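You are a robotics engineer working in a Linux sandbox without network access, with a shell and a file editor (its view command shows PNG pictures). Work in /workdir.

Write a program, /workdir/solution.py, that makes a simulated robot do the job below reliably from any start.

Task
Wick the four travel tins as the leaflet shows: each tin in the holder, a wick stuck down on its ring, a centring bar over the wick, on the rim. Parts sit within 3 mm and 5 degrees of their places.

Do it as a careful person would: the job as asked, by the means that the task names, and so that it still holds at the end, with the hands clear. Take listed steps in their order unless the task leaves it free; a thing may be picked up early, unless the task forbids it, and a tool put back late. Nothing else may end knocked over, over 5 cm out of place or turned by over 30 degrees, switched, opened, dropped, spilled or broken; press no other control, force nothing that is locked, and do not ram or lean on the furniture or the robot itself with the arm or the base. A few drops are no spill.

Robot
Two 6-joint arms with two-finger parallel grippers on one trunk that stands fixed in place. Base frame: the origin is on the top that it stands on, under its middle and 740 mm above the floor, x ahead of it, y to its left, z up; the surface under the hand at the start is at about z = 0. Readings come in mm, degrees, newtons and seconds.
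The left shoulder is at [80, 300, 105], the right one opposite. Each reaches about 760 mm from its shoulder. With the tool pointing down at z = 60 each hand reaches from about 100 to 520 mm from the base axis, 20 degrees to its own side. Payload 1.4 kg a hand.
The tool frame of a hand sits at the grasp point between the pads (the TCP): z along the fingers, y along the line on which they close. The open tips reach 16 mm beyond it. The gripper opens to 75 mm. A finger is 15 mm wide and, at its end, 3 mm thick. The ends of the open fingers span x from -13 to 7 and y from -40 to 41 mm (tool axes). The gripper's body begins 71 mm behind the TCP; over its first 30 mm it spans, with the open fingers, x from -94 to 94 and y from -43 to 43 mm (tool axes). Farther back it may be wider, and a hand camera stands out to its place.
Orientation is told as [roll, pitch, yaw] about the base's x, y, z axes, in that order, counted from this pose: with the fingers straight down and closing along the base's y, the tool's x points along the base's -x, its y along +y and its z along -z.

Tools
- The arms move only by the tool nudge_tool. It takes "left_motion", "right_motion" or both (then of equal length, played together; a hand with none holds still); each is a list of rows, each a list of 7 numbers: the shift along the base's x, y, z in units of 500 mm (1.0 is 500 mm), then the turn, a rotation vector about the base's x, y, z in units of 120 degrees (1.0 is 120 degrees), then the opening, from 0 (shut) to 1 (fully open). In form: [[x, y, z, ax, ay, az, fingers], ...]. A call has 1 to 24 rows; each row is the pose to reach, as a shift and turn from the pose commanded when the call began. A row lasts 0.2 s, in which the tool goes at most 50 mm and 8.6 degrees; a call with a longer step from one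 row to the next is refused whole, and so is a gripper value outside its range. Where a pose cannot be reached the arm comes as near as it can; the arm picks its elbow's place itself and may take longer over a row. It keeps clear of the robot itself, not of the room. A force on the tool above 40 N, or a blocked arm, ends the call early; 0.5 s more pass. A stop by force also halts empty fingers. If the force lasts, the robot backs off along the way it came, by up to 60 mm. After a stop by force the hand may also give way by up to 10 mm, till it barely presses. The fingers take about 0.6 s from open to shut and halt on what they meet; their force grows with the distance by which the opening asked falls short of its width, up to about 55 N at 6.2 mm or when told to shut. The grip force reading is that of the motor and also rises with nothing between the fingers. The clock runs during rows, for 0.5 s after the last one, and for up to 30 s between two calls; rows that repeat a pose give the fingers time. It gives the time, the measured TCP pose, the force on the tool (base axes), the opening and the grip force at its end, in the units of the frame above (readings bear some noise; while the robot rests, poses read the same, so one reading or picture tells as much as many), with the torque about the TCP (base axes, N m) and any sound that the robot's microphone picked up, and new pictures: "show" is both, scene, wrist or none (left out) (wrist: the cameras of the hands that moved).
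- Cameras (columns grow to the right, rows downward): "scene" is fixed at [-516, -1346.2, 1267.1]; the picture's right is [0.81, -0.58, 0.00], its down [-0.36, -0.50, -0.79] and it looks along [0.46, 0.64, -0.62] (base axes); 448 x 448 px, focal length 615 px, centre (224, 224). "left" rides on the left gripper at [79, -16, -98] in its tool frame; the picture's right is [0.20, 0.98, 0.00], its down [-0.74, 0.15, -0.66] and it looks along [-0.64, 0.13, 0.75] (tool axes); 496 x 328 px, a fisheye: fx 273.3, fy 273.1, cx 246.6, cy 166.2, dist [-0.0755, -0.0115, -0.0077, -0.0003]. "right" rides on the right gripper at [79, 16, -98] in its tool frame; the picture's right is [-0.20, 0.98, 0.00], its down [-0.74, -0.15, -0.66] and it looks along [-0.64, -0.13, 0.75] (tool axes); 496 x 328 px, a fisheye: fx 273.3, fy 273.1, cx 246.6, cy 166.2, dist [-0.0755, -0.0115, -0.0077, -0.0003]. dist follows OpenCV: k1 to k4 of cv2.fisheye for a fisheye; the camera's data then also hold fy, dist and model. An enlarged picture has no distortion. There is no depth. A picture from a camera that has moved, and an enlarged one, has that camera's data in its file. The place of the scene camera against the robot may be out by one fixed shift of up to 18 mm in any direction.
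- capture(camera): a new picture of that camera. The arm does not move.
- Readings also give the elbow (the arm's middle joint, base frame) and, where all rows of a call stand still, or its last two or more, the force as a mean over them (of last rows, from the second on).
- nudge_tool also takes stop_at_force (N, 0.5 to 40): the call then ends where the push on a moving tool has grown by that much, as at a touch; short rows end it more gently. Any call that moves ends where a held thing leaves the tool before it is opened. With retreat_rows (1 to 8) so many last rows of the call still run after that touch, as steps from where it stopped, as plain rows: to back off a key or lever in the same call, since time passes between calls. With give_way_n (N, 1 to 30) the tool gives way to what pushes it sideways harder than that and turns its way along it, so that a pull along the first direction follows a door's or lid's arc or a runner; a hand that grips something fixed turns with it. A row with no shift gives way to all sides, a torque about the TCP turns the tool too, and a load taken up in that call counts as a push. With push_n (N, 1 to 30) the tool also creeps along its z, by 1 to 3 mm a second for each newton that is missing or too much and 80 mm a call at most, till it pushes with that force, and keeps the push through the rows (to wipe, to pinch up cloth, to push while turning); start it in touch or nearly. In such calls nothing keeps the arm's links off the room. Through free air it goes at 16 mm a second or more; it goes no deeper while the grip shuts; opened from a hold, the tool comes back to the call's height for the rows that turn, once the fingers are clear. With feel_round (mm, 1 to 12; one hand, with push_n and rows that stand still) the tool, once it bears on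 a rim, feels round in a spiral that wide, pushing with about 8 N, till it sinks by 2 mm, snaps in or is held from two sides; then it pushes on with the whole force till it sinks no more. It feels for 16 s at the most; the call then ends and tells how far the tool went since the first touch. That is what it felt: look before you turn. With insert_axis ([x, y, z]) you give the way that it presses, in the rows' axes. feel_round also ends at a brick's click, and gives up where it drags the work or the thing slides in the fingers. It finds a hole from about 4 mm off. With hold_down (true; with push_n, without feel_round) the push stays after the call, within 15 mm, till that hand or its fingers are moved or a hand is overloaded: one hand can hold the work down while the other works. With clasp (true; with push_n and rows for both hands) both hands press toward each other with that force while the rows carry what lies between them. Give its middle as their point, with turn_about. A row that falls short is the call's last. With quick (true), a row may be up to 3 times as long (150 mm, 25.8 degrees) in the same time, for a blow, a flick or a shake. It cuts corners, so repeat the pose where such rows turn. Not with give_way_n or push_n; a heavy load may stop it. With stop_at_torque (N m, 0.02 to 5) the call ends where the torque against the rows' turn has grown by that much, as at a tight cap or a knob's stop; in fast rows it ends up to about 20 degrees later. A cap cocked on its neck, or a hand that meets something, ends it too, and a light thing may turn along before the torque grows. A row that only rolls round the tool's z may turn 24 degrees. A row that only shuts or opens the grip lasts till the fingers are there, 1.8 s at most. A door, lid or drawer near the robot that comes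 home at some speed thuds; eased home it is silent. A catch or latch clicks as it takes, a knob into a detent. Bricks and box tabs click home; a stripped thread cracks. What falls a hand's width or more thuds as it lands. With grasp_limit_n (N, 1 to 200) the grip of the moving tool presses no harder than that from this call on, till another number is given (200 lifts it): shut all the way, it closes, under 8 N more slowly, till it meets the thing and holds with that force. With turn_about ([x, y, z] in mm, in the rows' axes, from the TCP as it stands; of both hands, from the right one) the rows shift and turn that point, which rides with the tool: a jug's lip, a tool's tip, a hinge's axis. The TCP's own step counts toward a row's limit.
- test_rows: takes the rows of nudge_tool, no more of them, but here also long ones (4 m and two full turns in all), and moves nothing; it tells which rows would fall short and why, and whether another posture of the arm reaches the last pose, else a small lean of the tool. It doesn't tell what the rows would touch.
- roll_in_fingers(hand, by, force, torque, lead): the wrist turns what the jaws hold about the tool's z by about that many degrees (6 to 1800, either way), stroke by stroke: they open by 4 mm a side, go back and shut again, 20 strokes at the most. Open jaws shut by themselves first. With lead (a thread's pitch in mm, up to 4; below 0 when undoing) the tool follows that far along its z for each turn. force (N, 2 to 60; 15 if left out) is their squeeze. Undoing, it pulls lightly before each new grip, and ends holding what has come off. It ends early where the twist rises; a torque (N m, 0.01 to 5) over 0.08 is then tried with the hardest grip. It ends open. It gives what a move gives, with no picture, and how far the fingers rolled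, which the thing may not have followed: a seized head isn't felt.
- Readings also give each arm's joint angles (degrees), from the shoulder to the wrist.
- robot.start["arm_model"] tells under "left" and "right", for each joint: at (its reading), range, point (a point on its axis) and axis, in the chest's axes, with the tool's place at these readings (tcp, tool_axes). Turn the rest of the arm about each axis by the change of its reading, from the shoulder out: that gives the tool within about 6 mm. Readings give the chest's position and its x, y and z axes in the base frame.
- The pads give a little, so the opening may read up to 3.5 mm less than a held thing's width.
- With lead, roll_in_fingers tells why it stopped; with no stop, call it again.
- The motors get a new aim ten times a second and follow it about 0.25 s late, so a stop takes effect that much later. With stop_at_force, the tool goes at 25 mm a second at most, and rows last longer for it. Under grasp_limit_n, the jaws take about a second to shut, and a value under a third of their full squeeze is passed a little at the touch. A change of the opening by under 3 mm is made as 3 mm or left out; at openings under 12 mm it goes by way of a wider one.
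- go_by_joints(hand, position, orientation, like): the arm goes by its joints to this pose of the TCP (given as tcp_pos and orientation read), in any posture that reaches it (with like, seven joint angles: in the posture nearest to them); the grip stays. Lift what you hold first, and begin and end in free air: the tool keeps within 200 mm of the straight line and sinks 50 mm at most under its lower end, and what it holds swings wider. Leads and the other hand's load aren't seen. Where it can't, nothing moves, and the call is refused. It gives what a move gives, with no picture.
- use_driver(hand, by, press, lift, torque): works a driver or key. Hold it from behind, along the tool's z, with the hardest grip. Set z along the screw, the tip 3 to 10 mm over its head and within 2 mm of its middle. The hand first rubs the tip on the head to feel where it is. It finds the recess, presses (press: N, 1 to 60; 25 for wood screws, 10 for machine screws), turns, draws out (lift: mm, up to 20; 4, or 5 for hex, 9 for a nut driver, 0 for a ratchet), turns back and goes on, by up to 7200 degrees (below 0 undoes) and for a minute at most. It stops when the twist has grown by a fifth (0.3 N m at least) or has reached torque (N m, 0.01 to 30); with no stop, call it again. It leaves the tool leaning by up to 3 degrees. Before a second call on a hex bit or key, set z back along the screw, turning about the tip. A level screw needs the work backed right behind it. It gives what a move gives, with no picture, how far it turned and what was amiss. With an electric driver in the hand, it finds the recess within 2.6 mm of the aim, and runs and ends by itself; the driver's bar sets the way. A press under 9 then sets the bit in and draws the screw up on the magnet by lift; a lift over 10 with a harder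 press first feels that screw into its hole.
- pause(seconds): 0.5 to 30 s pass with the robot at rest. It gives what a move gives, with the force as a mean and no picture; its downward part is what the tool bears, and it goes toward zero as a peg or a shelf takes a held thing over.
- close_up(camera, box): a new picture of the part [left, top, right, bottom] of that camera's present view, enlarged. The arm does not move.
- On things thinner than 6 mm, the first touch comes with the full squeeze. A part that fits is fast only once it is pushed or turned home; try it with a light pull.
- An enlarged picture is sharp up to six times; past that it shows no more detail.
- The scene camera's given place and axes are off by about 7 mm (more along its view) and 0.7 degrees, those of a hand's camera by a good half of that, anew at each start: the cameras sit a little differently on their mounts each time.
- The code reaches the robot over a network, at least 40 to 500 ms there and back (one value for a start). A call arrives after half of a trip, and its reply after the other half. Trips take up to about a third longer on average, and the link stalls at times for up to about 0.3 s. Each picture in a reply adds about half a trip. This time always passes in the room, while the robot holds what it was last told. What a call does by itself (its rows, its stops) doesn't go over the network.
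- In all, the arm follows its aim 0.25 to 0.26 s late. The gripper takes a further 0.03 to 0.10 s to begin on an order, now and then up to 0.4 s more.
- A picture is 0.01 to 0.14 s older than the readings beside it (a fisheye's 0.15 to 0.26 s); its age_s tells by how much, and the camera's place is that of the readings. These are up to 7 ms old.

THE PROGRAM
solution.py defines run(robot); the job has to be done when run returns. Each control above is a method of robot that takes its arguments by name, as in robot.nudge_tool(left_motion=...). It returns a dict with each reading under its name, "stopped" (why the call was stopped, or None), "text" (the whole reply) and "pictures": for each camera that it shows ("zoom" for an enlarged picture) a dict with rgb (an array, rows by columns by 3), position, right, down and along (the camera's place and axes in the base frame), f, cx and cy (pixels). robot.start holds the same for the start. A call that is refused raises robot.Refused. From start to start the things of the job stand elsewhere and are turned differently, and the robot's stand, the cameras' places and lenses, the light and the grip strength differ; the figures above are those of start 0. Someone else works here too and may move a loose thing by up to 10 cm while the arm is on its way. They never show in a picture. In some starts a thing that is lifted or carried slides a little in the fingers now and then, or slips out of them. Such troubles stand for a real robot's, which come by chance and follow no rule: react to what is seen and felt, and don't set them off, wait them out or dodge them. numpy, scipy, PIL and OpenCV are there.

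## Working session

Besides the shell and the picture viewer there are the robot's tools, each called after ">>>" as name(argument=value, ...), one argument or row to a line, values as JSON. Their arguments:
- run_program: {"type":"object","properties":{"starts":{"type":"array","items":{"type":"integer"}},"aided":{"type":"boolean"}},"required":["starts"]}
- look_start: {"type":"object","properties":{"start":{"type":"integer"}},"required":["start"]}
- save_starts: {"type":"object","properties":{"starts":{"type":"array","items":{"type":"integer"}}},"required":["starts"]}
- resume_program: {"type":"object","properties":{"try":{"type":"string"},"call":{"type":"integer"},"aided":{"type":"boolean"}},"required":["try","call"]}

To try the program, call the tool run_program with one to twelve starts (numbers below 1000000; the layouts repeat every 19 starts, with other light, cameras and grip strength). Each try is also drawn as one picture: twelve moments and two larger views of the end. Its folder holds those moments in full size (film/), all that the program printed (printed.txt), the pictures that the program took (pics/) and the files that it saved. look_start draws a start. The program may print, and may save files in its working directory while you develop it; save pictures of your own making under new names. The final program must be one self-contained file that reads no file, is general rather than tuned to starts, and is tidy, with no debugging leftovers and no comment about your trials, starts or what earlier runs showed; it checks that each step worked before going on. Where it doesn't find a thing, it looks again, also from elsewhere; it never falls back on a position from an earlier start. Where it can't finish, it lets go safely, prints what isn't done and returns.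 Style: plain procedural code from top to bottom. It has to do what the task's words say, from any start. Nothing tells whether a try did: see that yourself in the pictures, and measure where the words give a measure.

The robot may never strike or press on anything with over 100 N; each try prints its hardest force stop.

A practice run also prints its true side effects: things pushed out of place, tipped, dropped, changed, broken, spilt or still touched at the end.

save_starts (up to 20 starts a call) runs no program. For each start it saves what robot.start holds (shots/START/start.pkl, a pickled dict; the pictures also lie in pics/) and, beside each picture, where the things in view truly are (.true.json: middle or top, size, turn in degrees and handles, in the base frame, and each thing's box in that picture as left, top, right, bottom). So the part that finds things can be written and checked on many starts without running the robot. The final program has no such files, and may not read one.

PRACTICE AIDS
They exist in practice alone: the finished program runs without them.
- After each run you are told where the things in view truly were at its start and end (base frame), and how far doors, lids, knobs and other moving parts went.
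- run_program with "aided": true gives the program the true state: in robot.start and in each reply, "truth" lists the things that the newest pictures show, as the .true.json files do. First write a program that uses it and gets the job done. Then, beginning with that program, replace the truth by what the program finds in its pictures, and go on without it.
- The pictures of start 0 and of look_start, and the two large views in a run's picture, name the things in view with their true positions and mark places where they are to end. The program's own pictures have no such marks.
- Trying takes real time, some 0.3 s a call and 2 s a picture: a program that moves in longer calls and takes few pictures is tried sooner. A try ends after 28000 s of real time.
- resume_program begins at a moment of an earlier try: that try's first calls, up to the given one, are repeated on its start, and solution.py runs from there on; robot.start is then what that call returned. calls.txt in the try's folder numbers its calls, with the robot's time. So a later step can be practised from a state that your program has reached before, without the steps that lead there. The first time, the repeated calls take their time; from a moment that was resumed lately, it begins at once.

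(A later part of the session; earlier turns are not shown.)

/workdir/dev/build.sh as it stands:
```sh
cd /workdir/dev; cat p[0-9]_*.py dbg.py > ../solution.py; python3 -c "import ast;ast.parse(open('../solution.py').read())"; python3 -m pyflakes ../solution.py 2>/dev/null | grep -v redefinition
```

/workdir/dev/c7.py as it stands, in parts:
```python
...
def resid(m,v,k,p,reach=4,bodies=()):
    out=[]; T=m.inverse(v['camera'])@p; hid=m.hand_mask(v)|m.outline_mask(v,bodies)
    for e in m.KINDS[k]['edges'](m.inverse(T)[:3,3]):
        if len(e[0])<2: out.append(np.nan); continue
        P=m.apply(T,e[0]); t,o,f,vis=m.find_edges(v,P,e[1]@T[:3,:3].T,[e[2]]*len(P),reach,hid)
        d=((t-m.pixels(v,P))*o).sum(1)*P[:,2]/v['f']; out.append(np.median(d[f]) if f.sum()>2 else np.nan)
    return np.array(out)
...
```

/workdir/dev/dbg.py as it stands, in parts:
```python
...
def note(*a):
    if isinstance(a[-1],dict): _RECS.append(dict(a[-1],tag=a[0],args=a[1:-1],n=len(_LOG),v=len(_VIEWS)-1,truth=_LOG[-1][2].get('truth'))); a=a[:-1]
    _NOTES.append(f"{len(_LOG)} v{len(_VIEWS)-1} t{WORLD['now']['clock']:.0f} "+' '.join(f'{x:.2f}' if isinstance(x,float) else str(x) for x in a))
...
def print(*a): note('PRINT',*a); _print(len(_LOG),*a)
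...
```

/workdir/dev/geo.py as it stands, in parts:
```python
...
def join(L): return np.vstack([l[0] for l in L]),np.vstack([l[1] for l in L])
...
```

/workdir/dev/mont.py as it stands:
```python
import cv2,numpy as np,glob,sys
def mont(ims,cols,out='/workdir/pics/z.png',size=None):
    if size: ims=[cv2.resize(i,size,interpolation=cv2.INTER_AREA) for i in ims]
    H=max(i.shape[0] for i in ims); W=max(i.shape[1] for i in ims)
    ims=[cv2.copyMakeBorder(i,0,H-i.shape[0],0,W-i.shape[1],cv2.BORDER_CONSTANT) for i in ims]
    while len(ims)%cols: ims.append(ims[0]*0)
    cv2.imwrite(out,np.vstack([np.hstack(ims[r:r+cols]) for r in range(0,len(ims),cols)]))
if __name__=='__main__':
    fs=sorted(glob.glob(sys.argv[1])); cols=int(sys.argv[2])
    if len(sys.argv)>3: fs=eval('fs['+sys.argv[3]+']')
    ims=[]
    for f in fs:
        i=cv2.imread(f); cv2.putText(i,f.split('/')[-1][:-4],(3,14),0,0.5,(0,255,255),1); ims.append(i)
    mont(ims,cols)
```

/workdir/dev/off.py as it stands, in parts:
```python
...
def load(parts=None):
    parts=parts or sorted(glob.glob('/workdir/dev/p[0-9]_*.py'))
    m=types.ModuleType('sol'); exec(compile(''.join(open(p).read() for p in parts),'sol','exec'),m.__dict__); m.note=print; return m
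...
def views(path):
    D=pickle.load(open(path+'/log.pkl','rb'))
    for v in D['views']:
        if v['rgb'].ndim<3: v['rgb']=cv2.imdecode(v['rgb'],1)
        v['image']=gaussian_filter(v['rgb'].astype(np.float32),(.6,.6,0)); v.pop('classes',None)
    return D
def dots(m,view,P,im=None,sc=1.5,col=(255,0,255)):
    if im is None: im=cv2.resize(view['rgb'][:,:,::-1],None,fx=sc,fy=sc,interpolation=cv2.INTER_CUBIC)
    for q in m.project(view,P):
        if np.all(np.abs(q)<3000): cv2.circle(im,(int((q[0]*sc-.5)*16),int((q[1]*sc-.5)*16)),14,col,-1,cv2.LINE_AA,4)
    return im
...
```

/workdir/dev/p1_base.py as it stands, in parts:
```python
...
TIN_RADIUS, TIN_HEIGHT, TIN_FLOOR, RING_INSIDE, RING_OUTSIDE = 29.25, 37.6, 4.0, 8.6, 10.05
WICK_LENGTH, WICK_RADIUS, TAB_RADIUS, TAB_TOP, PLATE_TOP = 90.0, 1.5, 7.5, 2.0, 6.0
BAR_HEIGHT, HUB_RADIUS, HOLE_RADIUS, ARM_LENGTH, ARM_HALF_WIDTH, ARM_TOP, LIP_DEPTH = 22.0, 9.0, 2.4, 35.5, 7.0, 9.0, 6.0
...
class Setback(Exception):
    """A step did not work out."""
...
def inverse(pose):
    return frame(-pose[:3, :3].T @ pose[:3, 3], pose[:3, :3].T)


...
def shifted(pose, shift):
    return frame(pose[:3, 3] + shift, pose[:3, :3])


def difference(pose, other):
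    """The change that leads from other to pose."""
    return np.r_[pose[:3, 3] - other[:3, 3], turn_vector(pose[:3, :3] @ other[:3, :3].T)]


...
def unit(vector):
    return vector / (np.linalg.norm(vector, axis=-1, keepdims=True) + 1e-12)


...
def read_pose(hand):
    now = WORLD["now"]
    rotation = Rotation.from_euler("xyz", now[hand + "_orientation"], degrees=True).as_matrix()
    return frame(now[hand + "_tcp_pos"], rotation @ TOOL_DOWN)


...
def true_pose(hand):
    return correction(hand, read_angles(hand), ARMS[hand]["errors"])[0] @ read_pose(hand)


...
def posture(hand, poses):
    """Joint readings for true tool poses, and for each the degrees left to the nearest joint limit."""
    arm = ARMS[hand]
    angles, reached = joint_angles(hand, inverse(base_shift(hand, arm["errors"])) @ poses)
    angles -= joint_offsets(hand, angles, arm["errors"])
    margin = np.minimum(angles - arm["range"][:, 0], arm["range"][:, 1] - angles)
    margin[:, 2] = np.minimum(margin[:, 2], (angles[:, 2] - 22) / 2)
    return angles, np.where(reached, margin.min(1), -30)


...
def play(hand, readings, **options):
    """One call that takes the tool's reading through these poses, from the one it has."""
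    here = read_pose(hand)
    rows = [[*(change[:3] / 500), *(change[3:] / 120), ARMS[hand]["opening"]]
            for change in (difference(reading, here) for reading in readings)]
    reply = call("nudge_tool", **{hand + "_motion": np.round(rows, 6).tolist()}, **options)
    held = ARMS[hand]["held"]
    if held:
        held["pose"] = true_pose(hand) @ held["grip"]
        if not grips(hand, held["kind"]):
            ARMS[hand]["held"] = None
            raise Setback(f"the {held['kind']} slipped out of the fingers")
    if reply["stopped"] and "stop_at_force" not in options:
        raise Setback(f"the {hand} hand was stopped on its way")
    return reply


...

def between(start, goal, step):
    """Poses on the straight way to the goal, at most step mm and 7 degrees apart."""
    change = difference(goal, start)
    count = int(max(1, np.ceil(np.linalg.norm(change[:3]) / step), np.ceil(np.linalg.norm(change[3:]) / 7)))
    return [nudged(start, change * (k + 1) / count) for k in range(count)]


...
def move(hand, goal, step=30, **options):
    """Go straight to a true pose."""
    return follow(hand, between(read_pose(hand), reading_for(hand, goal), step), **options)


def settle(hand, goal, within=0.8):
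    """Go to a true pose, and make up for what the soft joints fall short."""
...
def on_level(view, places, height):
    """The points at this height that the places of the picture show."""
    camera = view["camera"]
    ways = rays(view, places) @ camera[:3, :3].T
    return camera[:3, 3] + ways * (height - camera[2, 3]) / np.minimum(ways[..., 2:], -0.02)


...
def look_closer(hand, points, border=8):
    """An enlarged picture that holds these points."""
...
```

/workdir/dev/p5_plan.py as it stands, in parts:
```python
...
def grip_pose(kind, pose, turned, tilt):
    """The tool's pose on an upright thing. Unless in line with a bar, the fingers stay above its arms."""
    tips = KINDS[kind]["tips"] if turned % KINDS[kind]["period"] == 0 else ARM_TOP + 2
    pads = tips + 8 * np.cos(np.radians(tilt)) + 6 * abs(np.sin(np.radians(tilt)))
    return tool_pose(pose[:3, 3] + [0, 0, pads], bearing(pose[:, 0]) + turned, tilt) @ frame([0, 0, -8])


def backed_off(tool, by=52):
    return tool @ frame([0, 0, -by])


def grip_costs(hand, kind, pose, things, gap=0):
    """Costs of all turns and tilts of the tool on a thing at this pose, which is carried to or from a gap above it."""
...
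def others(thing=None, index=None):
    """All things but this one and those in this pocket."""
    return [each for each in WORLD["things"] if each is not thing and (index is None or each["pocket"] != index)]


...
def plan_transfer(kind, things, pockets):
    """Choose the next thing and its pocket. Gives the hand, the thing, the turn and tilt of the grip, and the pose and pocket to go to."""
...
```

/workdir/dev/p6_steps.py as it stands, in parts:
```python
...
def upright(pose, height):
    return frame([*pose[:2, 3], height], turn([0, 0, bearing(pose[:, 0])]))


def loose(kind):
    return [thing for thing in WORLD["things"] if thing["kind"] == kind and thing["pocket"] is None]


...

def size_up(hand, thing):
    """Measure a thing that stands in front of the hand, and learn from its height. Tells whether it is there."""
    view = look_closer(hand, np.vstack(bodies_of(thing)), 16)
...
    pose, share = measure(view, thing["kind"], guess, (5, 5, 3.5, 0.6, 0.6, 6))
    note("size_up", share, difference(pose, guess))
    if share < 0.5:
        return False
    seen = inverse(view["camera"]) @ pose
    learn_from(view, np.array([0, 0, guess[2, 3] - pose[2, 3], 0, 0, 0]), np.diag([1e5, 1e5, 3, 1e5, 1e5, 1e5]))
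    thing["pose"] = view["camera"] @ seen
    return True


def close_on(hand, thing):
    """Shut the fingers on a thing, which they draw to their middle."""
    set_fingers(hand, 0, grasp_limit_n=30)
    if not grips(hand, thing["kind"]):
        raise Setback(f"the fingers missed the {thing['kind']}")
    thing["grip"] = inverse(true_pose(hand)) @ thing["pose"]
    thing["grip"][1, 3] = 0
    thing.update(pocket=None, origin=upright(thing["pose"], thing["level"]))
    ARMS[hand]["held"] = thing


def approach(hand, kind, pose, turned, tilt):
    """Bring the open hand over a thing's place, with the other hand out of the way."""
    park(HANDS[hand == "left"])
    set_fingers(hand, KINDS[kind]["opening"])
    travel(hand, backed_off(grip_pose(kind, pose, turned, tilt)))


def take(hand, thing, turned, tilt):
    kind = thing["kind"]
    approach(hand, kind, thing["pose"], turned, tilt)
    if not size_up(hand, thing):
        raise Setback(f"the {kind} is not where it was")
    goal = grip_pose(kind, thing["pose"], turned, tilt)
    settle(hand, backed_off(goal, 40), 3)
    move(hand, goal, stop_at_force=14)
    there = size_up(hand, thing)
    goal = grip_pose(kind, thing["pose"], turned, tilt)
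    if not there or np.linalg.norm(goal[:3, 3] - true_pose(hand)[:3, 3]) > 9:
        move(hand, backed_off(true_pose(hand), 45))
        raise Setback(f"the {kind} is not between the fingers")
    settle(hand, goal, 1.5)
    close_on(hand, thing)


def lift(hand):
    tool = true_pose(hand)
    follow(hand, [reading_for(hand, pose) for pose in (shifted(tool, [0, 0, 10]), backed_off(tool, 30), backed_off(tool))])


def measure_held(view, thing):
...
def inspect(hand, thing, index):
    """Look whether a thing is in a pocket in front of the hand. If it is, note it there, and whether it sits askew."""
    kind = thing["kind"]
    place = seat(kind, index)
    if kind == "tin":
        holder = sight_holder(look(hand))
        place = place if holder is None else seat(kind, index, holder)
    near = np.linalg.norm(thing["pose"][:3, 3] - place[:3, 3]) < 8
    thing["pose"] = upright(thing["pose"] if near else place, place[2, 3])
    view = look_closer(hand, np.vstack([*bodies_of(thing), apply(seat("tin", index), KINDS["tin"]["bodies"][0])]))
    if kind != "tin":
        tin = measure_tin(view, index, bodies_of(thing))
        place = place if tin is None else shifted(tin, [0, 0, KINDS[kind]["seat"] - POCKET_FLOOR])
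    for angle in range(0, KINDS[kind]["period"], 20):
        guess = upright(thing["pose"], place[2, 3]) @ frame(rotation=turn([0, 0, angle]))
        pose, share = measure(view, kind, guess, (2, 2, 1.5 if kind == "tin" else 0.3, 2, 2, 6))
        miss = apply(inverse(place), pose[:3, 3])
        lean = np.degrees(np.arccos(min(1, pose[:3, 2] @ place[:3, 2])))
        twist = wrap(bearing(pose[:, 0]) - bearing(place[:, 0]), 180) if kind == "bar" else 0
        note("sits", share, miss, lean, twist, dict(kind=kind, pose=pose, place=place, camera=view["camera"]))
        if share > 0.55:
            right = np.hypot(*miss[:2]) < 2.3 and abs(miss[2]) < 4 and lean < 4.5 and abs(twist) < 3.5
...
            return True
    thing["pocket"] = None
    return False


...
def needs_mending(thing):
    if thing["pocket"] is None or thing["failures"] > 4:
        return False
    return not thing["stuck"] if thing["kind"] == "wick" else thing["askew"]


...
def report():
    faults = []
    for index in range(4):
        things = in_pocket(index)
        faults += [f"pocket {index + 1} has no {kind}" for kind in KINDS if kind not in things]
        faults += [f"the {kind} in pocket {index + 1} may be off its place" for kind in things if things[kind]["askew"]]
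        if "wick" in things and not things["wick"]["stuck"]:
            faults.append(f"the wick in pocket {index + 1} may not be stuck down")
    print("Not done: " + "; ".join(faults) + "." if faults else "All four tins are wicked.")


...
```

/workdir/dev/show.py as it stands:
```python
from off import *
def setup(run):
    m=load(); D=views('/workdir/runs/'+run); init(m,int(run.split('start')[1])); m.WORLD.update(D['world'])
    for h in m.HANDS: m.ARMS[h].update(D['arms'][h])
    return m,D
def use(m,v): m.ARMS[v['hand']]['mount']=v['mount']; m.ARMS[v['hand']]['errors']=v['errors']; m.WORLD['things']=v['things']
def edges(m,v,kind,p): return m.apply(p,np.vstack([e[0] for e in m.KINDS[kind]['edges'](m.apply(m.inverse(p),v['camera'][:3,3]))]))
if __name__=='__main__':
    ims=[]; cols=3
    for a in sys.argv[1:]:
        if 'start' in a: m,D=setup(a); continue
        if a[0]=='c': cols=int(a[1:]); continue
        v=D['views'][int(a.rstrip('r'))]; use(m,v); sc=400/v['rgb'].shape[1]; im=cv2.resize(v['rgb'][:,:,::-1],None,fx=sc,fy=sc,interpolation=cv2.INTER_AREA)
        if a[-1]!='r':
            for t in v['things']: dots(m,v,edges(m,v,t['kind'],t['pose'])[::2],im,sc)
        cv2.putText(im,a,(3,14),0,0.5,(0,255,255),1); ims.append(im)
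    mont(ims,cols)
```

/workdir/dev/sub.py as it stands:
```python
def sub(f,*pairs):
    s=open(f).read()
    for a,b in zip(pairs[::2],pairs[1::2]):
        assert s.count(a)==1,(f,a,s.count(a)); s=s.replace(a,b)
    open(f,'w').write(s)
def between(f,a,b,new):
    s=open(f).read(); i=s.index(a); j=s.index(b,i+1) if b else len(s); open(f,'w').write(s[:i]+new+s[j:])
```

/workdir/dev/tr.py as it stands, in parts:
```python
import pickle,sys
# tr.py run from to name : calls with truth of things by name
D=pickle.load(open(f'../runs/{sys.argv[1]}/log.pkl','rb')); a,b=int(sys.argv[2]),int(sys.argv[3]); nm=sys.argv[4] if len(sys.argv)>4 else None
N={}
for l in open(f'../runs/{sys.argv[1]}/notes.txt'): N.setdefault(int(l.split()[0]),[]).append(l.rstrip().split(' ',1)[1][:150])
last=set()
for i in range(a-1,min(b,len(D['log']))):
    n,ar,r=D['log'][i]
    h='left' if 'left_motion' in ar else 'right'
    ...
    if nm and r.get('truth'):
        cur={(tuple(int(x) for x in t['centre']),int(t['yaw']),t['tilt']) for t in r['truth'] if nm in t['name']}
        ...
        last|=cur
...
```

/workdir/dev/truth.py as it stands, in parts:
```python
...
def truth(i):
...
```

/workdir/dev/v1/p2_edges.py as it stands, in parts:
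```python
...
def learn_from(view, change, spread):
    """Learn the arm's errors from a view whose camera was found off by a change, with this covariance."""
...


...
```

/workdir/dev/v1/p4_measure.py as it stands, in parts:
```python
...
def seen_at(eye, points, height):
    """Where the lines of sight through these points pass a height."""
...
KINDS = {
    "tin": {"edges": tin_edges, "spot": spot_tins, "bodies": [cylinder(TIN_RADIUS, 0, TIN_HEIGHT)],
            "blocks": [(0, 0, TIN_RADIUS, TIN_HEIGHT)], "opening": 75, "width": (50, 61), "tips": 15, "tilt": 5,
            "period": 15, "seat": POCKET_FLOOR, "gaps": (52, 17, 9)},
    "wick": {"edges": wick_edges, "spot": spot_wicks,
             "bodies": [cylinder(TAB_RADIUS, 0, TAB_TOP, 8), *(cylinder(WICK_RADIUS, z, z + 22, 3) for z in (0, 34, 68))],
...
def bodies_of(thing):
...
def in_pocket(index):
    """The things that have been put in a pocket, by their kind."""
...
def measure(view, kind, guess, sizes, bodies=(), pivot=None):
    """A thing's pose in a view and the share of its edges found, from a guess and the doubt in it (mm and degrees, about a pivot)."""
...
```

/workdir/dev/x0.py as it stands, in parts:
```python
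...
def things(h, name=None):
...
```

```bash
cd /workdir/dev; grep "PLAN bar" ../runs/016_start36/notes.txt; python3 tr.py 016_start36 300 390 'bar' -q | cut -c1-150 | awk '/PLAN bar/{p=($0 ~ / 0$/)} p' | head -40; python3 c11.py ../runs/016_*
```

```text
284 v83 t369 PLAN bar right [ 364. -502.] 180 6 [ 310. -130.] 2
311 v88 t404 PLAN bar right [ 426. -578.] 180 11 [ 310. -220.] 1
337 v93 t437 PLAN bar right [ 370. -378.] 300 0 [ 310. -310.] 0
361 v98 t465 PLAN bar right [ 592. -410.] 210 23 [310. -40.] 3
337    v93 t437 PLAN bar right [ 370. -378.] 300 0 [ 310. -310.] 0
341    v94 t442 size_up 1.00 [ 4.   1.4 -0.9 -0.5 -0.3 -0.2]
344    v95 t446 size_up 0.97 [-0.2 -0.3 -0.  -0.7 -0.3  0.1]
347    truth ((383, -378, 62), 48, 0)
348    truth ((334, -366, 135), 48, 0)
349    truth ((317, -311, 135), 0, 1)
350    truth ((318, -311, 120), 0, 1)
351    truth ((318, -310, 120), 0, 2)
351    v96 t454 held 0.92 [ 1.3 -0.1 -0.4 -0.4  0.9 -0.9]
351    v96 t454 tin 0.90 [ 0.2 -0.6 -1.4 -0.1  0.3  0. ]
351    v96 t454 aim 72 [ 1.1 -1.6 -1.4 -1.1 -0.2 -0.8]
352    truth ((319, -312, 60), -1, 1)
353    v97 t458 held 0.88 [-0.7 -0.3  0.1 -0.  -0.9  0.9]
353    v97 t458 tin 0.90 [-0.1  0.4 -0.7 -0.1  0.8  0. ]
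353    v97 t458 aim 13 [0.2 1.5 0.8 0.5 0.7 0.9]
354    truth ((320, -312, 58), 0, 1)
355    truth ((320, -311, 56), 0, 1)
356    truth ((319, -311, 55), 0, 1)
357    truth ((320, -311, 53), 0, 1)
357    v97 t462 crept [ 0.5  0.4  5.1 -0.3 -0.1  0.2]
358    truth ((318, -310, 48), 0, 1)
358    v97 t463 lower True [-1.1  0.3  0.8  0.1 -0.   0.1] [0.3, -1.2, 1.8]
359    truth ((317, -311, 48), 0, 0)
361    v98 t465 tin 0.79 [-0.4 -1.9 -1.9 -0.2  0.4  0. ]
361    v98 t465 sits 0.72 [-1.5 -0.9  0.2] 1.67 0.35
start31 170 59 tin aim [ 2.04 -0.82 -0.23]
start32 333 137 tin aim [ 3.73 -2.49 -4.45]
start32 343 139 tin aim [ 3.03 -3.27 -4.22]
start32 353 141 tin aim [ 4.51 -5.66 -5.35]
start32 363 143 tin aim [ 5.16 -5.61 -5.6 ]
start35 129 47 tin aim [ 0.36 -2.83  1.21]
('bar', 'aim') 47 [-0.15  0.06  1.31] [0.76 0.41 1.23]
('bar', 'sits') 46 [-0.16  0.04  0.93] [0.45 0.46 0.15]
('tin', 'aim') 53 [ 1.15  0.23 -0.14] [1.57 0.55 1.59]
('tin', 'sits') 47 [0.57 0.11 0.06] [0.47 0.53 0.6 ]
('wick', 'aim') 44 [-0.19 -0.11 -0.19] [0.7  0.5  0.68]
('wick', 'sits') 44 [ 0.29  0.01 -0.01] [0.65 0.45 0.02]
```

```bash
cd /workdir/dev; python3 - <<'E'
from show import *
m,D=setup('016_start35')
cmd=None
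for i in list(range(318,329))+list(range(354,365))+list(range(375,386)):
    n,a,r=D['log'][i]
    if n=='nudge_tool':
        row=np.array(a['right_motion'][-1]); print(i+1,len(a['right_motion']),row[:3]*500,row[3:6]*120,'->',r['right_tcp_pos'],r['right_orientation'],r['right_joint angles'][3],[l[-40:] for l in r['text'].split('\n') if 'out of reach' in l])
import glob,pickle
for f in sorted(glob.glob('../runs/01[56]*/log.pkl')):
    L=pickle.load(open(f,'rb'))['log']
    print(f[8:19],min(min(r['right_joint angles'][3],r['left_joint angles'][3]) for n,a,r in L if n=='nudge_tool'),end='; ')
E
```

```text
319 13 [  65.33 -320.19    0.68] [ -2.4   -4.66 -88.61] -> [362.2, -456.6, 152.8] [1.6, -13.7, -81.8] 83.4 []
320 5 [131.57 -69.4  -76.04] [-0.08  0.1  -0.41] -> [493.0, -527.6, 72.2] [0.9, -13.4, -82.2] 37.5 []
322 1 [ 9.32 -6.22  3.24] [-0.35 -0.91 -0.72] -> [528.6, -546.0, 86.1] [8.2, -18.2, -84.7] 26.7 []
323 2 [-26.28  12.18 -10.66] [ 3.66  6.6  -0.2 ] -> [505.1, -534.5, 68.7] [2.4, -14.3, -83.6] 32.1 []
324 1 [-2.78  0.68  6.74] [0.37 0.65 0.33] -> [504.2, -533.9, 67.2] [2.1, -14.1, -83.5] 32.4 ['ulder); short by 8.0 mm and 1.0 degrees)']
325 1 [-1.88  0.08  8.24] [0.2  0.34 0.3 ] -> [500.7, -533.5, 70.8] [1.9, -14.0, -83.5] 33.2 ['ulder); short by 5.0 mm and 0.0 degrees)']
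326 2 [  2.13  -8.5  -34.47] [0.08 0.16 0.34] -> [473.5, -525.5, 36.9] [-4.1, -9.6, -81.8] 43.6 []
328 2 [ 4.11  6.61 44.34] [ 0.06 -0.04  0.  ] -> [506.8, -538.8, 67.5] [2.8, -14.5, -83.1] 31.3 ['lder); short by 12.0 mm and 0.0 degrees)']
329 2 [0. 0. 0.] [0. 0. 0.] -> [499.5, -535.3, 66.6] [1.5, -13.6, -82.8] 33.1 []
355 13 [  86.97 -393.66    1.91] [ -3.29  -4.5  -89.13] -> [361.8, -463.5, 151.1] [1.5, -13.2, -82.4] 82.7 []
356 5 [133.64 -67.46 -73.34] [-0.56 -0.27 -0.75] -> [497.9, -527.9, 79.1] [2.1, -14.1, -83.5] 35.3 []
358 1 [ 9.83 -6.82  1.02] [0.59 0.03 0.39] -> [537.5, -551.0, 86.9] [10.0, -18.9, -85.8] 22.5 ['ulder); short by 4.0 mm and 0.0 degrees)']
359 2 [-29.77  16.28  -6.78] [4.62 8.03 0.48] -> [527.6, -545.0, 80.5] [7.5, -17.5, -84.7] 26.3 ['ulder); short by 6.0 mm and 2.0 degrees)']
360 1 [-19.87  10.28  -0.38] [3.41 5.56 0.14] -> [524.8, -544.3, 78.5] [7.0, -16.9, -84.6] 27.1 ['lder); short by 17.0 mm and 6.0 degrees)']
361 1 [-17.07   9.58   1.62] [2.86 5.03 0.2 ] -> [509.8, -536.4, 76.4] [4.0, -15.0, -83.8] 31.0 ['lder); short by 15.0 mm and 5.0 degrees)']
362 2 [ -1.22  -8.51 -35.09] [0.82 2.13 0.12] -> [494.7, -538.0, 38.6] [-1.2, -11.7, -82.5] 33.6 []
364 2 [ 1.94  8.65 44.4 ] [ 0.07 -0.01  0.  ] -> [517.4, -547.2, 55.2] [3.9, -15.4, -83.5] 28.4 ['ulder); short by 7.0 mm and 0.0 degrees)']
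365 2 [0. 0. 0.] [0. 0. 0.] -> [512.8, -544.9, 53.9] [3.0, -14.7, -83.3] 29.2 []
376 2 [0. 0. 0.] [0. 0. 0.] -> [305.7, -540.9, 215.4] [-3.0, -21.4, -36.9] 74.3 []
377 8 [ 185.94   13.57 -136.78] [  9.01  -0.09 -43.81] -> [490.6, -529.7, 76.7] [1.3, -13.5, -81.9] 38.5 []
379 1 [ 7.16 -1.56 -7.38] [-0.29 -0.61 -0.99] -> [497.5, -531.1, 72.8] [2.4, -14.1, -83.1] 38.9 []
380 2 [  0.8   -8.36 -42.58] [ 0.11  0.55 -0.05] -> [497.9, -538.5, 27.9] [1.7, -13.9, -83.2] 48.1 []
382 1 [-1.98 -3.68 -1.2 ] [-0.01 -0.11  0.07] -> [495.8, -541.8, 27.6] [1.6, -14.0, -83.2] 48.4 []
383 2 [0. 0. 0.] [0. 0. 0.] -> [496.6, -542.9, 28.8] [1.7, -14.1, -83.3] 47.6 []
384 3 [-0.57 10.91 50.8 ] [ 0.08 -0.03  0.01] -> [500.8, -534.2, 77.7] [2.6, -14.5, -83.4] 33.7 []
385 6 [-133.18   69.56   75.75] [ 0.18  0.39 -0.  ] -> [362.8, -462.9, 155.3] [1.5, -13.8, -83.3] 81.6 []
386 13 [-42.16 151.2   -3.14] [-2.67  2.75 88.82] -> [320.1, -310.6, 149.3] [-2.1, -13.1, 5.9] 103.1 []
015_start19 38.3; 015_start21 38.3; 015_start22 44.0; 015_start24 42.1; 015_start25 34.6; 015_start26 34.0; 015_start28 42.3; 015_start30 41.6; 016_start27 44.2; 016_start29 17.3; 016_start31 22.5; 016_start32 51.5; 016_start33 34.1; 016_start34 42.4; 016_start35 22.5; 016_start36 28.2; 016_start37 35.3; 016_start39 34.5; 016_start42 30.9; 016_start46 41.0; 
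```

```bash
cd /workdir/dev; cat > su.py <<'E'
from show import *
# su.py run kind views... : re-run the size_up measure on a view
m,D=setup(sys.argv[1]); kind=sys.argv[2]; ims=[]
for a in sys.argv[3:]:
    v=D['views'][int(a)]; use(m,v); mid=m.on_level(v,np.array(v['rgb'].shape[1::-1])/2,10)
    t=min([t for t in v['things'] if t['kind']==kind],key=lambda t:np.linalg.norm(t['pose'][:3,3]-mid))
    g=m.upright(t['pose'],t['level']); p,s=m.measure(v,kind,g,(5,5,3.5,0.6,0.6,6)); print(a,s,m.difference(p,g))
    sc=400/v['rgb'].shape[1]; im=cv2.resize(v['rgb'][:,:,::-1],None,fx=sc,fy=sc,interpolation=cv2.INTER_AREA)
    dots(m,v,edges(m,v,kind,p),im,sc); ims.append(im)
mont(ims,3)
E
python3 su.py 016_start35 bar 88 95 101; grep -h size_up ../runs/01[56]*/notes.txt | awk '{gsub(/[\[\]]/," "); if ($5>0.5 && ($8>5||$8<-5)) print}' | head -40
```

```text
88 0.8247422680412371 [ 8.84 -5.01 10.18  0.02 -0.55 -0.88]
95 0.66 [12.83 -2.68 13.62  0.14 -0.25  0.09]
101 0.9158878504672897 [ 5.83 -1.2   2.22 -0.7   0.36 -0.76]
265 v83 t428 size_up 0.92   0.   1.5  5.2 -0.7 -0.  -0.2 
292 v88 t472 size_up 0.92  -2.8  1.1  5.3 -0.4 -0.1 -2.1 
120 v42 t164 size_up 0.98   4.8  6.8  6.7  0.8 -0.2  0.  
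123 v43 t167 size_up 0.83  -2.5 -4.5 -5.2 -0.3  0.9  0.  
171 v58 t232 size_up 0.93   -5.1   0.1 -10.1  -0.2   0.5   0.  
174 v59 t236 size_up 0.83    0.6   1.2 -10.9  -0.1   0.6   0.  
320 v132 t420 size_up 0.51   4.4  5.7 -5.3 -0.9  0.9  0.  
121 v45 t155 size_up 0.93   1.  -1.4 -5.9  0.   1.2 -0.  
340 v95 t410 size_up 1.00  -1.7  0.3 -9.3 -0.   0.3  0.3 
356 v101 t431 size_up 1.00  -1.6  1.6 -5.3 -0.4  0.   0.2 
321 v88 t431 size_up 0.82   8.8 -5.  10.2  0.  -0.6 -0.9 
357 v95 t483 size_up 0.66  12.8 -2.7 13.6  0.1 -0.3  0.1 
89 v34 t129 size_up 0.97   0.8  0.7 -5.9 -0.2  0.8  0.  
```

View /workdir/pics/z.png

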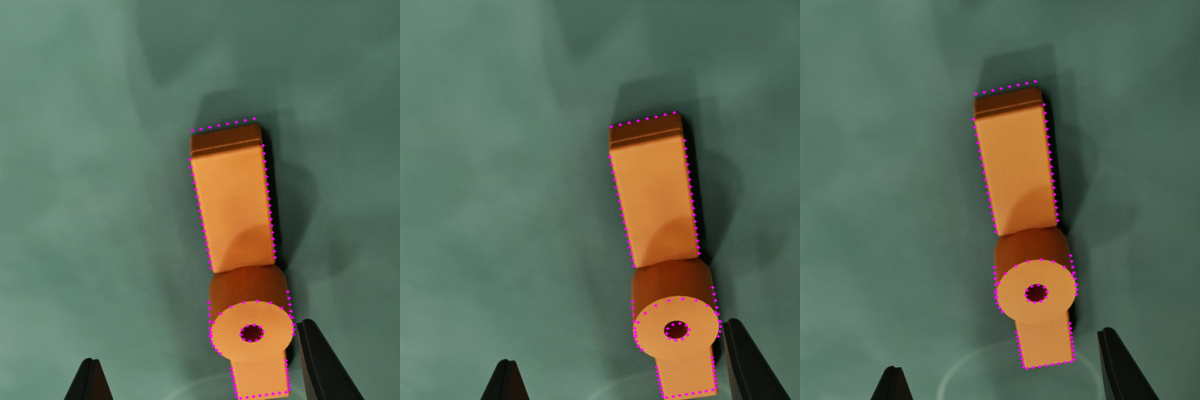

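```bash
cd /workdir/dev; cat > c12.py <<'E'
import sys,re,numpy as np,collections
np.set_printoptions(suppress=True,precision=2)
S=collections.defaultdict(list)
for run in sys.argv[1:]:
    kind=None
    for l in open(run+'/notes.txt'):
        w=l.split()
        if w[3]=='PLAN': kind=w[4]
        if w[3] in('crept','lower','sits'):
            v=np.array(re.findall(r'\[([^\]]*)\]',l)[0].split(),float); S[kind,w[3]].append((np.hypot(*v[:2]),v[2]))
            if w[3]=='sits' and kind=='bar': S[kind,'twist'].append((abs(float(w[-1])),float(w[-2])))
        if w[3]=='stick': S[kind,'stick'].append((float(w[-1][:-1]),0))
for k,v in sorted(S.items()): v=np.array(v); print(k,len(v),np.percentile(v[:,0],[5,50,75,90,97,100]),np.percentile(v[:,1],[5,50,95]))
E
python3 c12.py ../runs/01[56]*
```

```text
('bar', 'crept') 81 [0.22 0.54 0.8  1.   1.14 1.26] [3.9 5.1 5.9]
('bar', 'lower') 93 [0.14 0.64 0.92 1.28 1.79 2.09] [-1.8  0.1  2.9]
('bar', 'sits') 81 [0.2  0.98 1.25 1.72 2.44 5.36] [-0.3 -0.1  0.2]
('bar', 'twist') 81 [0.04 0.36 0.54 0.7  1.51 1.74] [0.39 0.66 1.34]
('tin', 'crept') 87 [0.14 0.5  0.79 0.92 1.05 1.26] [ 7.9  8.9 10.1]
('tin', 'lower') 103 [0.3  0.71 1.   1.28 1.56 2.25] [-1.4   0.6   8.27]
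('tin', 'sits') 79 [0.22 0.63 0.84 1.03 1.4  2.15] [-0.9   0.1   0.91]
('wick', 'crept') 76 [0.14 0.5  0.85 1.26 1.44 1.52] [-0.5  0.2  0.9]
('wick', 'lower') 78 [0.1  0.64 0.94 1.14 1.4  1.7 ] [-1.1  -0.45  0.5 ]
('wick', 'sits') 76 [0.28 1.32 1.53 1.67 1.86 2.52] [-0.  0.  0.]
('wick', 'stick') 80 [ 3.7   7.45 10.33 11.91 13.09 14.5 ] [0. 0. 0.]
```

```bash
cd /workdir/dev; cat > c13.py <<'E'
from off import *
S={}
for run in sys.argv[1:]:
    D=pickle.load(open(run+'/log.pkl','rb')); st=int(run.split('start')[1]); hc={1:(320,-75),10:(220,125),13:(320,-275)}.get(st%19,(320,-175)); H=D['world']['holder']
    for r in D['recs']:
        if not r['truth'] or r['tag']!='sits' or r['args'][0]<.55: continue
        R=H[:3,:3]*np.sign(H[0,0]); R[2,2]=1; loc=lambda p:R.T@(p-H[:3,3])+[*hc,0]
        near=lambda nm,p:min([t for t in r['truth'] if nm in t['name']],key=lambda t:np.hypot(*(t['centre'][:2]-p[:2])),default=None)
        k=r['kind']; pl=loc(r['place'][:3,3]); t=near({'wick':'tabbed'}.get(k,k),pl); tt=near('tin',pl)
        if t is None or tt is None: continue
        nom=np.array([hc[0],hc[1]+(np.round((pl[1]-hc[1])/90+.5)-.5)*90]); d=(pl-loc(r['camera'][:3,3]))[:2]; d/=np.linalg.norm(d); A=np.array([d,[-d[1],d[0]]])
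        seen=A@(loc(r['pose'][:3,3])-pl)[:2]
        S.setdefault(k,[]).append([*A@(np.array(t['centre'][:2])-nom),*A@(np.array(t['centre'][:2])-tt['centre'][:2]),*seen,np.hypot(*(t['centre'][:2]-nom))])
for k,v in S.items(): v=np.array(v); print(k,len(v),'vs nominal, vs tin, seen: mean',v[:,:6].mean(0),'sd',v[:,:6].std(0),'worst',np.sort(v[:,6])[-5:])
E
python3 c13.py ../runs/01[56]*
```

```text
tin 79 vs nominal, vs tin, seen: mean [-0.35 -0.03  0.    0.   -0.03  0.01] sd [0.53 0.61 0.   0.   0.51 0.56] worst [1.   1.   1.   1.41 1.41]
wick 76 vs nominal, vs tin, seen: mean [ 0.62 -0.16  0.62 -0.22  0.73 -0.24] sd [0.99 0.85 0.9  0.73 0.81 0.64] worst [2.24 2.83 2.83 3.16 3.16]
bar 81 vs nominal, vs tin, seen: mean [-0.2  -0.12 -0.12 -0.15 -0.15 -0.2 ] sd [1.03 1.22 0.88 1.08 0.82 0.97] worst [3.   3.   3.16 3.61 6.4 ]
```

```bash
cd /workdir/dev; cat > c14.py <<'E'
from off import *
import re
S={}
for run in sys.argv[1:]:
    D=pickle.load(open(run+'/log.pkl','rb')); st=int(run.split('start')[1]); H=D['world']['holder']
    notes=[l.split() for l in open(run+'/notes.txt')]; raw=open(run+'/notes.txt').read().split('\n')
    hc={1:(320,-75),10:(220,125),13:(320,-275)}.get(st%19,(320,-175))
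    R=H[:3,:3]*np.sign(H[0,0]); R[2,2]=1; loc=lambda p:R.T@(p-H[:3,3])+[*hc,0]
    recs=D['recs']
    for a,r in zip(recs,recs[1:]):
        if r['tag']!='sits' or a['tag']!='aim' or r['args'][0]<.55 or r['kind']=='tin' or not r['truth']: continue
        k=r['kind']; d=(r['place'][:3,3]-r['camera'][:3,3])[:2]; d/=np.linalg.norm(d); A=np.array([d,[-d[1],d[0]]]); pl=loc(r['place'][:3,3])
        get=lambda tag:[(int(w[0]),np.array(re.findall(r'\[([^\]]*)\]',l)[0].split(),float)) for w,l in zip(notes,raw) if w[3]==tag and a['n']<=int(w[0])<=r['n']]
        cr,lo=get('crept')[0],get('lower')[0]
        def tru(n):
            T=D['log'][n-1][2]['truth']; near=lambda nm:min([t for t in T if nm in t['name']],key=lambda t:np.hypot(*(t['centre'][:2]-pl[:2])))
            return A@R[:2,:2]@(np.array(near({'wick':'tabbed'}.get(k,k))['centre'][:2])-near('tin')['centre'][:2])
        try: S.setdefault(k,[]).append([*A@-a['args'][1][:2],*tru(a['n']),*A@cr[1][:2],*tru(cr[0]),*A@lo[1][:2],*tru(lo[0]),*tru(r['n']),*A@(r['pose']-r['place'])[:2,3],*A@(a['args'][1][3:5])])
        except ValueError: pass
for k,v in S.items():
    v=np.array(v).reshape(len(v),-1,2); print(k,len(v))
    for nm,x in zip('aim_seen aim_true crept_model crept_true lower_model lower_true end_true end_seen aim_tilt'.split(),v.transpose(1,0,2)): print('  ',nm,x.mean(0),x.std(0))
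    print('  corr end_seen~lower_model',[np.polyfit(v[:,4,i],v[:,7,i],1) for i in (0,1)],'~aim_seen',[np.polyfit(v[:,0,i],v[:,7,i],1) for i in (0,1)])
E
python3 c14.py ../runs/01[56]*
```

```text
wick 76
   aim_seen [-0.58 -0.24] [1.11 1.2 ]
   aim_true [-0.58 -0.09] [1.07 1.36]
   crept_model [ 0.11 -0.03] [0.6  0.43]
   crept_true [ 0.27 -0.07] [0.85 0.66]
   lower_model [ 0.08 -0.09] [0.61 0.46]
   lower_true [ 0.07 -0.17] [0.87 0.72]
   end_true [ 0.62 -0.22] [0.9  0.73]
   end_seen [ 0.73 -0.24] [0.81 0.64]
   aim_tilt [0.02 0.1 ] [0.21 0.17]
  corr end_seen~lower_model [array([0.89, 0.66]), array([ 0.28, -0.22])] ~aim_seen [array([-0.21,  0.61]), array([ 0.03, -0.23])]
bar 81
   aim_seen [-0.3  -0.16] [1.15 0.83]
   aim_true [-0.37 -0.19] [1.39 0.88]
   crept_model [0.01 0.02] [0.45 0.47]
   crept_true [-0.06 -0.17] [1.01 0.78]
   lower_model [-0.17  0.  ] [0.59 0.48]
   lower_true [-0.18 -0.14] [0.94 0.89]
   end_true [-0.12 -0.15] [0.88 1.08]
   end_seen [-0.15 -0.2 ] [0.82 0.97]
   aim_tilt [ 0.04 -0.19] [0.33 0.54]
  corr end_seen~lower_model [array([ 0.37, -0.09]), array([ 0.74, -0.2 ])] ~aim_seen [array([-0.05, -0.16]), array([ 0.2 , -0.17])]
```

```bash
cd /workdir/dev; cat > c15.py <<'E'
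from off import *
S={}
for run in sys.argv[1:]:
    D=pickle.load(open(run+'/log.pkl','rb')); L=D['log']; recs=D['recs']
    for a,r in zip(recs,recs[1:]):
        if r['tag']!='sits' or a['tag']!='aim' or r['kind']!='wick': continue
        d=(r['place'][:3,3]-r['camera'][:3,3])[:2]; d/=np.linalg.norm(d); A=np.array([d,[-d[1],d[0]]])
        calls=[c for c in L[a['n']:r['n']] if c[0]=='nudge_tool']; i=[k for k,c in enumerate(calls) if 'stop_at_force' in c[1]][0]
        h='left' if 'left_motion' in calls[0][1] else 'right'
        rows=np.array([c[1][h+'_motion'][-1] for c in calls[i-3:i+1]])
        # the row asked next is the miss left by the step before; add the foot's lever
        miss=-(rows[:,:3]*500+np.cross(np.radians(rows[:,3:6]*120),[0,0,-68]))
        S.setdefault(run[-2:],[]).append(np.c_[miss[:,:2]@A.T,miss[:,2]])
v=np.concatenate([np.array(x) for x in S.values()]); print(v.shape,'mean\n',v.mean(0).T,'\nsd\n',v.std(0).T)
for i in (0,1): print([np.polyfit(v[:,k,i],v[:,k+1,i],1)[0].round(2) for k in range(3)],np.polyfit(v[:,1,i],v[:,3,i],1)[0].round(2))
print({k:np.hypot(*np.array(x)[:,1:,:2].T).mean().round(2) for k,x in S.items()})
E
python3 c15.py ../runs/01[56]*; cat c7.py
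```

```text
(76, 4, 3) mean
 [[ 0.21  0.01 -0.08  0.1 ]
 [-0.04 -0.    0.02 -0.03]
 [ 1.87  1.83  2.11  4.19]] 
sd
 [[0.6  0.57 0.55 0.61]
 [0.51 0.47 0.4  0.43]
 [0.73 0.67 0.56 0.47]]
[np.float64(-0.19), np.float64(-0.06), np.float64(-0.26)] -0.41
[np.float64(0.13), np.float64(0.15), np.float64(0.02)] -0.0
{'19': np.float64(0.5), '21': np.float64(0.51), '22': np.float64(0.76), '24': np.float64(0.65), '25': np.float64(0.56), '26': np.float64(0.71), '28': np.float64(0.54), '30': np.float64(0.65), '27': np.float64(0.79), '29': np.float64(0.81), '31': np.float64(0.97), '33': np.float64(0.65), '34': np.float64(0.51), '35': np.float64(0.69), '36': np.float64(0.7), '37': np.float64(0.5), '39': np.float64(0.39), '42': np.float64(0.4), '46': np.float64(0.55)}
from show import *
import re
def cases(run,tags):
    m,D=setup(run); kind=None
    for l in open(f'/workdir/runs/{run}/notes.txt'):
        w=l.split()
        if len(w)<4: continue
        if w[3]=='PLAN': kind=w[4]; at=np.array([float(x) for x in re.search(r'\[(.*?)\]',l).group(1).split()]); seen=set()
        if w[3] in tags and (w[1],w[3]) not in seen:
            seen.add((w[1],w[3])); v=D['views'][int(w[1][1:])]; use(m,v)
            tool=v['camera']@m.inverse(v['mount'])
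            k='tin' if w[3]=='tin' else kind
            t=min([t for t in v['things'] if t['kind']==k],key=lambda t:np.linalg.norm(t['pose'][:2,3]-(at if w[3]=='size_up' else tool[:2,3])))
            yield m,v,w[1],w[3],k,t,tool,float(w[4])
def resid(m,v,k,p,reach=4,bodies=()):
    out=[]; T=m.inverse(v['camera'])@p; hid=m.hand_mask(v)|m.outline_mask(v,bodies)
    for e in m.KINDS[k]['edges'](m.inverse(T)[:3,3]):
        if len(e[0])<2: out.append(np.nan); continue
        P=m.apply(T,e[0]); t,o,f,vis=m.find_edges(v,P,e[1]@T[:3,:3].T,[e[2]]*len(P),reach,hid)
        d=((t-m.pixels(v,P))*o).sum(1)*P[:,2]/v['f']; out.append(np.median(d[f]) if f.sum()>2 else np.nan)
    return np.array(out)
if __name__=='__main__':
  ims=[]; R=[]
  for run in sys.argv[2:]:
    for m,v,n,tag,k,t,tool,old in cases(run,('size_up','held','sits')):
        if k!=sys.argv[1]: continue
        t0=time.time()
        if tag=='held': g=tool@t['grip']; p,s=m.measure(v,k,g,(1.5,.7,2,.8,1.5,4),pivot=tool)
        else: g=m.upright(t['pose'],0 if tag=='size_up' else m.KINDS[k]['seat']); p,s=m.measure(v,k,g,(5,5,3.5,.8,.8,6))
        r=resid(m,v,k,p); R.append(r); e=m.inverse(p)@v['camera']
        if s<.8 or old<.45: 
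            print(run[-2:],n,tag,old,round(s,2),m.difference(p,g).round(1),round(time.time()-t0,1))
            sc=400/v['rgb'].shape[1]; ims.append(dots(m,v,edges(m,v,k,p),cv2.resize(v['rgb'][:,:,::-1],(400,400)),sc))
  print(len(R),np.nanmedian(R,0),np.nanstd(R,0))
  if ims: mont(ims[:9],3)
```

```bash
cd /workdir/dev; cat > c16.py <<'E'
from show import *
from c7 import resid
out={}
for run in sys.argv[1:]:
    m,D=setup(run)
    for r in D['recs']:
        if r['kind']!='wick' or (r['tag']=='aim' and r['args'][0]>30): continue
        v=D['views'][r['v']]; use(m,v); v['camera']=r['camera']; tool=v['camera']@m.inverse(v['mount']); d=m.unit((r['pose'][:3,3]-r['camera'][:3,3])*[1,1,0])
        out.setdefault((r['tag'],'resid'),[]).append(resid(m,v,'wick',r['pose']))
        for L,TR in ((90,7.5),(90.6,7.5),(90,7.4)):
            m.WICK_LENGTH,m.TAB_RADIUS=L,TR
            p,s=m.measure(v,'wick',r['pose'],(1.5,.7,2,.8,1,6),pivot=tool) if r['tag']=='aim' else m.measure(v,'wick',r['pose'],(1,1,3,.5,.5,6))
            e=p[:3,3]-r['pose'][:3,3]; out.setdefault((r['tag'],L,TR),[]).append((e@d,e[2],s,np.degrees(p[:3,2]@d)))
        m.WICK_LENGTH,m.TAB_RADIUS=90,7.5
for k,v in out.items(): print(k,len(v),np.nanmean(v,0),np.nanstd(v,0))
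E
python3 c16.py 016_start27 016_start29 016_start31 016_start33 016_start34 016_start35 016_start36 016_start37
```

```text
('aim', 'resid') 32 [ 0.01   nan -0.11 -0.07] [0.    nan 0.04 0.02]
('aim', 90, 7.5) 32 [ 0.04 -0.05  0.9  -0.08] [0.09 0.11 0.03 0.17]
('aim', 90.6, 7.5) 32 [ 0.04 -0.05  0.9  -0.08] [0.09 0.11 0.04 0.17]
('aim', 90, 7.4) 32 [-0.19  0.43  0.88 -0.  ] [0.1  0.13 0.04 0.16]
('sits', 'resid') 32 [ 0.14 -0.   -0.09 -0.06] [0.08 0.03 0.03 0.03]
('sits', 90, 7.5) 32 [0.04 0.03 0.86 0.38] [0.15 0.57 0.05 0.45]
('sits', 90.6, 7.5) 32 [ 0.36 -0.62  0.85  0.15] [0.15 0.21 0.04 0.53]
('sits', 90, 7.4) 32 [0.14 0.05 0.84 0.31] [0.15 0.57 0.04 0.45]/workdir/dev/c16.py:15: RuntimeWarning: Mean of empty slice
  for k,v in out.items(): print(k,len(v),np.nanmean(v,0),np.nanstd(v,0))
numpy/lib/_nanfunctions_impl.py:2015: RuntimeWarning: Degrees of freedom <= 0 for slice.
  var = nanvar(a, axis=axis, dtype=dtype, out=out, ddof=ddof,
```

```bash
cd /workdir/dev; python3 - <<'E'
from sub import *
sub('p1_base.py','90.0, 1.5, 7.5, 2.0, 6.0','90.0, 1.45, 7.7, 2.0, 6.0','(angles[:, 2] - 22) / 2','(angles[:, 2] - 28) / 2',
'''    here = read_pose(hand)
    rows = ''','''    here = read_pose(hand)
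    readings = [*between(here, readings[0], 48, 8.4)[:-1], *readings][:24]
    rows = ''','''def between(start, goal, step):
    """Poses on the straight way to the goal, at most step mm and 7 degrees apart."""''','''def between(start, goal, step, angle=7):
    """Poses on the straight way to the goal, at most step mm and angle degrees apart."""''','np.linalg.norm(change[3:]) / 7)))','np.linalg.norm(change[3:]) / angle)))')
f='p6_steps.py'
between(f,'def size_up(','def close_on(','''def size_up(hand, thing):
    """Measure a thing that stands in front of the hand, and learn from its height. Tells whether it is there."""
    guess = upright(thing["pose"], thing["level"])
    for _ in range(2):
        view = look_closer(hand, np.vstack(bodies_of(dict(thing, pose=guess))), 16)
        pose, share = measure(view, thing["kind"], guess, (5, 5, 3.5, 0.6, 0.6, 6))
        note("size_up", share, difference(pose, guess))
        if share < 0.55:
            return False
        if np.linalg.norm(pose[:3, 3] - guess[:3, 3]) < 7:
            break
        middle = np.vstack(bodies_of(dict(thing, pose=pose))).mean(0)
        levelled = seen_at(view["camera"][:3, 3], middle[None], middle[2] - pose[2, 3] + thing["level"])[0]
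        guess = upright(shifted(pose, levelled - middle), thing["level"])
    seen = inverse(view["camera"]) @ pose
    learn_from(view, np.array([0, 0, guess[2, 3] - pose[2, 3], 0, 0, 0]), np.diag([1e5, 1e5, 3, 1e5, 1e5, 1e5]))
    thing["pose"] = view["camera"] @ seen
    return True


''')
between(f,'def take(','def lift(','''def take(hand, thing, turned, tilt):
    """Bring the fingers round a thing, measuring it on the way, and shut them."""
    kind = thing["kind"]
    approach(hand, kind, thing["pose"], turned, tilt)
    there = size_up(hand, thing)
    for _ in range(2):
        goal = grip_pose(kind, thing["pose"], turned, tilt)
        if not there or posture(hand, np.array([goal, backed_off(goal, 40)]))[1].min() < 0:
            break
        settle(hand, backed_off(goal, 40), 3)
        move(hand, goal, stop_at_force=14)
        there = size_up(hand, thing)
        goal = grip_pose(kind, thing["pose"], turned, tilt)
        if there and np.linalg.norm(goal[:3, 3] - true_pose(hand)[:3, 3]) < 9:
            settle(hand, goal, 1.5)
            close_on(hand, thing)
            return
        move(hand, backed_off(true_pose(hand), 45))
    raise Setback(f"the {kind} is not where it was")


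''')
sub(f,'''            right = np.hypot(*miss[:2]) < 2.3 and abs(miss[2]) < 4 and lean < 4.5 and abs(twist) < 3.5
            thing.update(pose=pose, pocket=index, level=KINDS[kind]["seat"], askew=not right, stuck=False)
''','''            off = max(np.hypot(*miss[:2]) / 3, abs(miss[2]) / 5, lean / 5, abs(twist) / 5)
            thing.update(pose=pose, pocket=index, level=KINDS[kind]["seat"], off=off, stuck=False)
''','''If it is, note it there, and whether it sits askew."""''','''If so, note it there, and what share of the tolerance it is off."""''',
'''    return not thing["stuck"] if thing["kind"] == "wick" else thing["askew"]
''','''    if thing["kind"] == "wick":
        return not thing["stuck"]
    return thing["off"] > (0.57 if thing["kind"] == "bar" and thing["failures"] < 3 else 0.8)
''','''if things[kind]["askew"]]''','''if things[kind]["off"] > 1]''')
E
sh build.sh; cat c6.py
```

```text
from off import *
m=load(); ims=[]
for S in map(int,sys.argv[1:]):
    init(m,S); V=views(f'../runs/012_start{S}')['views']; it=iter(V)
    m.look=lambda h: next(it); m.move=m.swing=m.set_fingers=lambda *a,**k:None
    t0=time.time(); m.survey(); print(S,'survey',round(time.time()-t0,1),[len(m.loose(k)) for k in m.KINDS])
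    ims.append(cv2.applyColorMap(np.clip(128+m.WORLD['clutter'],0,255).astype(np.uint8)*(abs(m.WORLD['clutter'])>6),2)[::-1,::-1].copy())
    for kind in m.KINDS:
        for _ in range(8):
            P=[i for i in range(4) if kind not in m.in_pocket(i)]
            if not P: break
            t0=time.time(); h,t,tu,ti,pose,i=m.plan_transfer(kind,m.loose(kind),P)
            c=m.grip_costs(h,kind,t['pose'],m.others(t))[tu//15,list(m.TILTS).index(ti)]
            print('  ',kind,h,t['pose'][:2,3].round(),tu,ti,pose[:2,3].round(),i,'take cost',round(c),round(time.time()-t0,1))
            t['pose']=pose; t['pocket']=i
mont(ims,3)
```

```bash
cd /workdir/dev; cat > c17.py <<'E'
from show import *
from multiprocessing import Pool
import os
def one(run):
    m,D=setup(run); W=m.WORLD; W['things']=[dict(t) for t in D['views'][26]['things']]; out=[]; m.note=lambda *a:None
    for kind in m.KINDS:
        for _ in range(8):
            P=[i for i in range(4) if kind not in m.in_pocket(i)]
            if not P: break
            pl=m.plan_transfer(kind,m.loose(kind),P) if m.loose(kind) else None
            if pl is None: out.append(kind+' NO PLAN'); break
            h,t,tu,ti,pose,i=pl
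            c=m.grip_costs(h,kind,t['pose'],m.others(t))[tu//15,list(m.TILTS).index(ti)]
            if c>22 or i is None: out.append(f"{kind} {h[0]} {t['pose'][:2,3].round()} {tu} {ti} ->{i} c{round(c)}")
            t['pose']=pose; t['pocket']=i
    return run[-2:]+' '+'; '.join(out)
runs={int(r.split('start')[1])%19:os.path.basename(r) for r in sorted(glob.glob('../runs/01[56]*'))}
with Pool(os.cpu_count()) as p:
    for l in p.map(one,runs.values()): print(l)
E
nproc; OMP_NUM_THREADS=1 python3 c17.py
```

```text
2
19 
21 
22 
24 
25 
26 
28 
30 
46 
29 
31 
32 
33 
34 
35 
36 
37 
39 
42 
```

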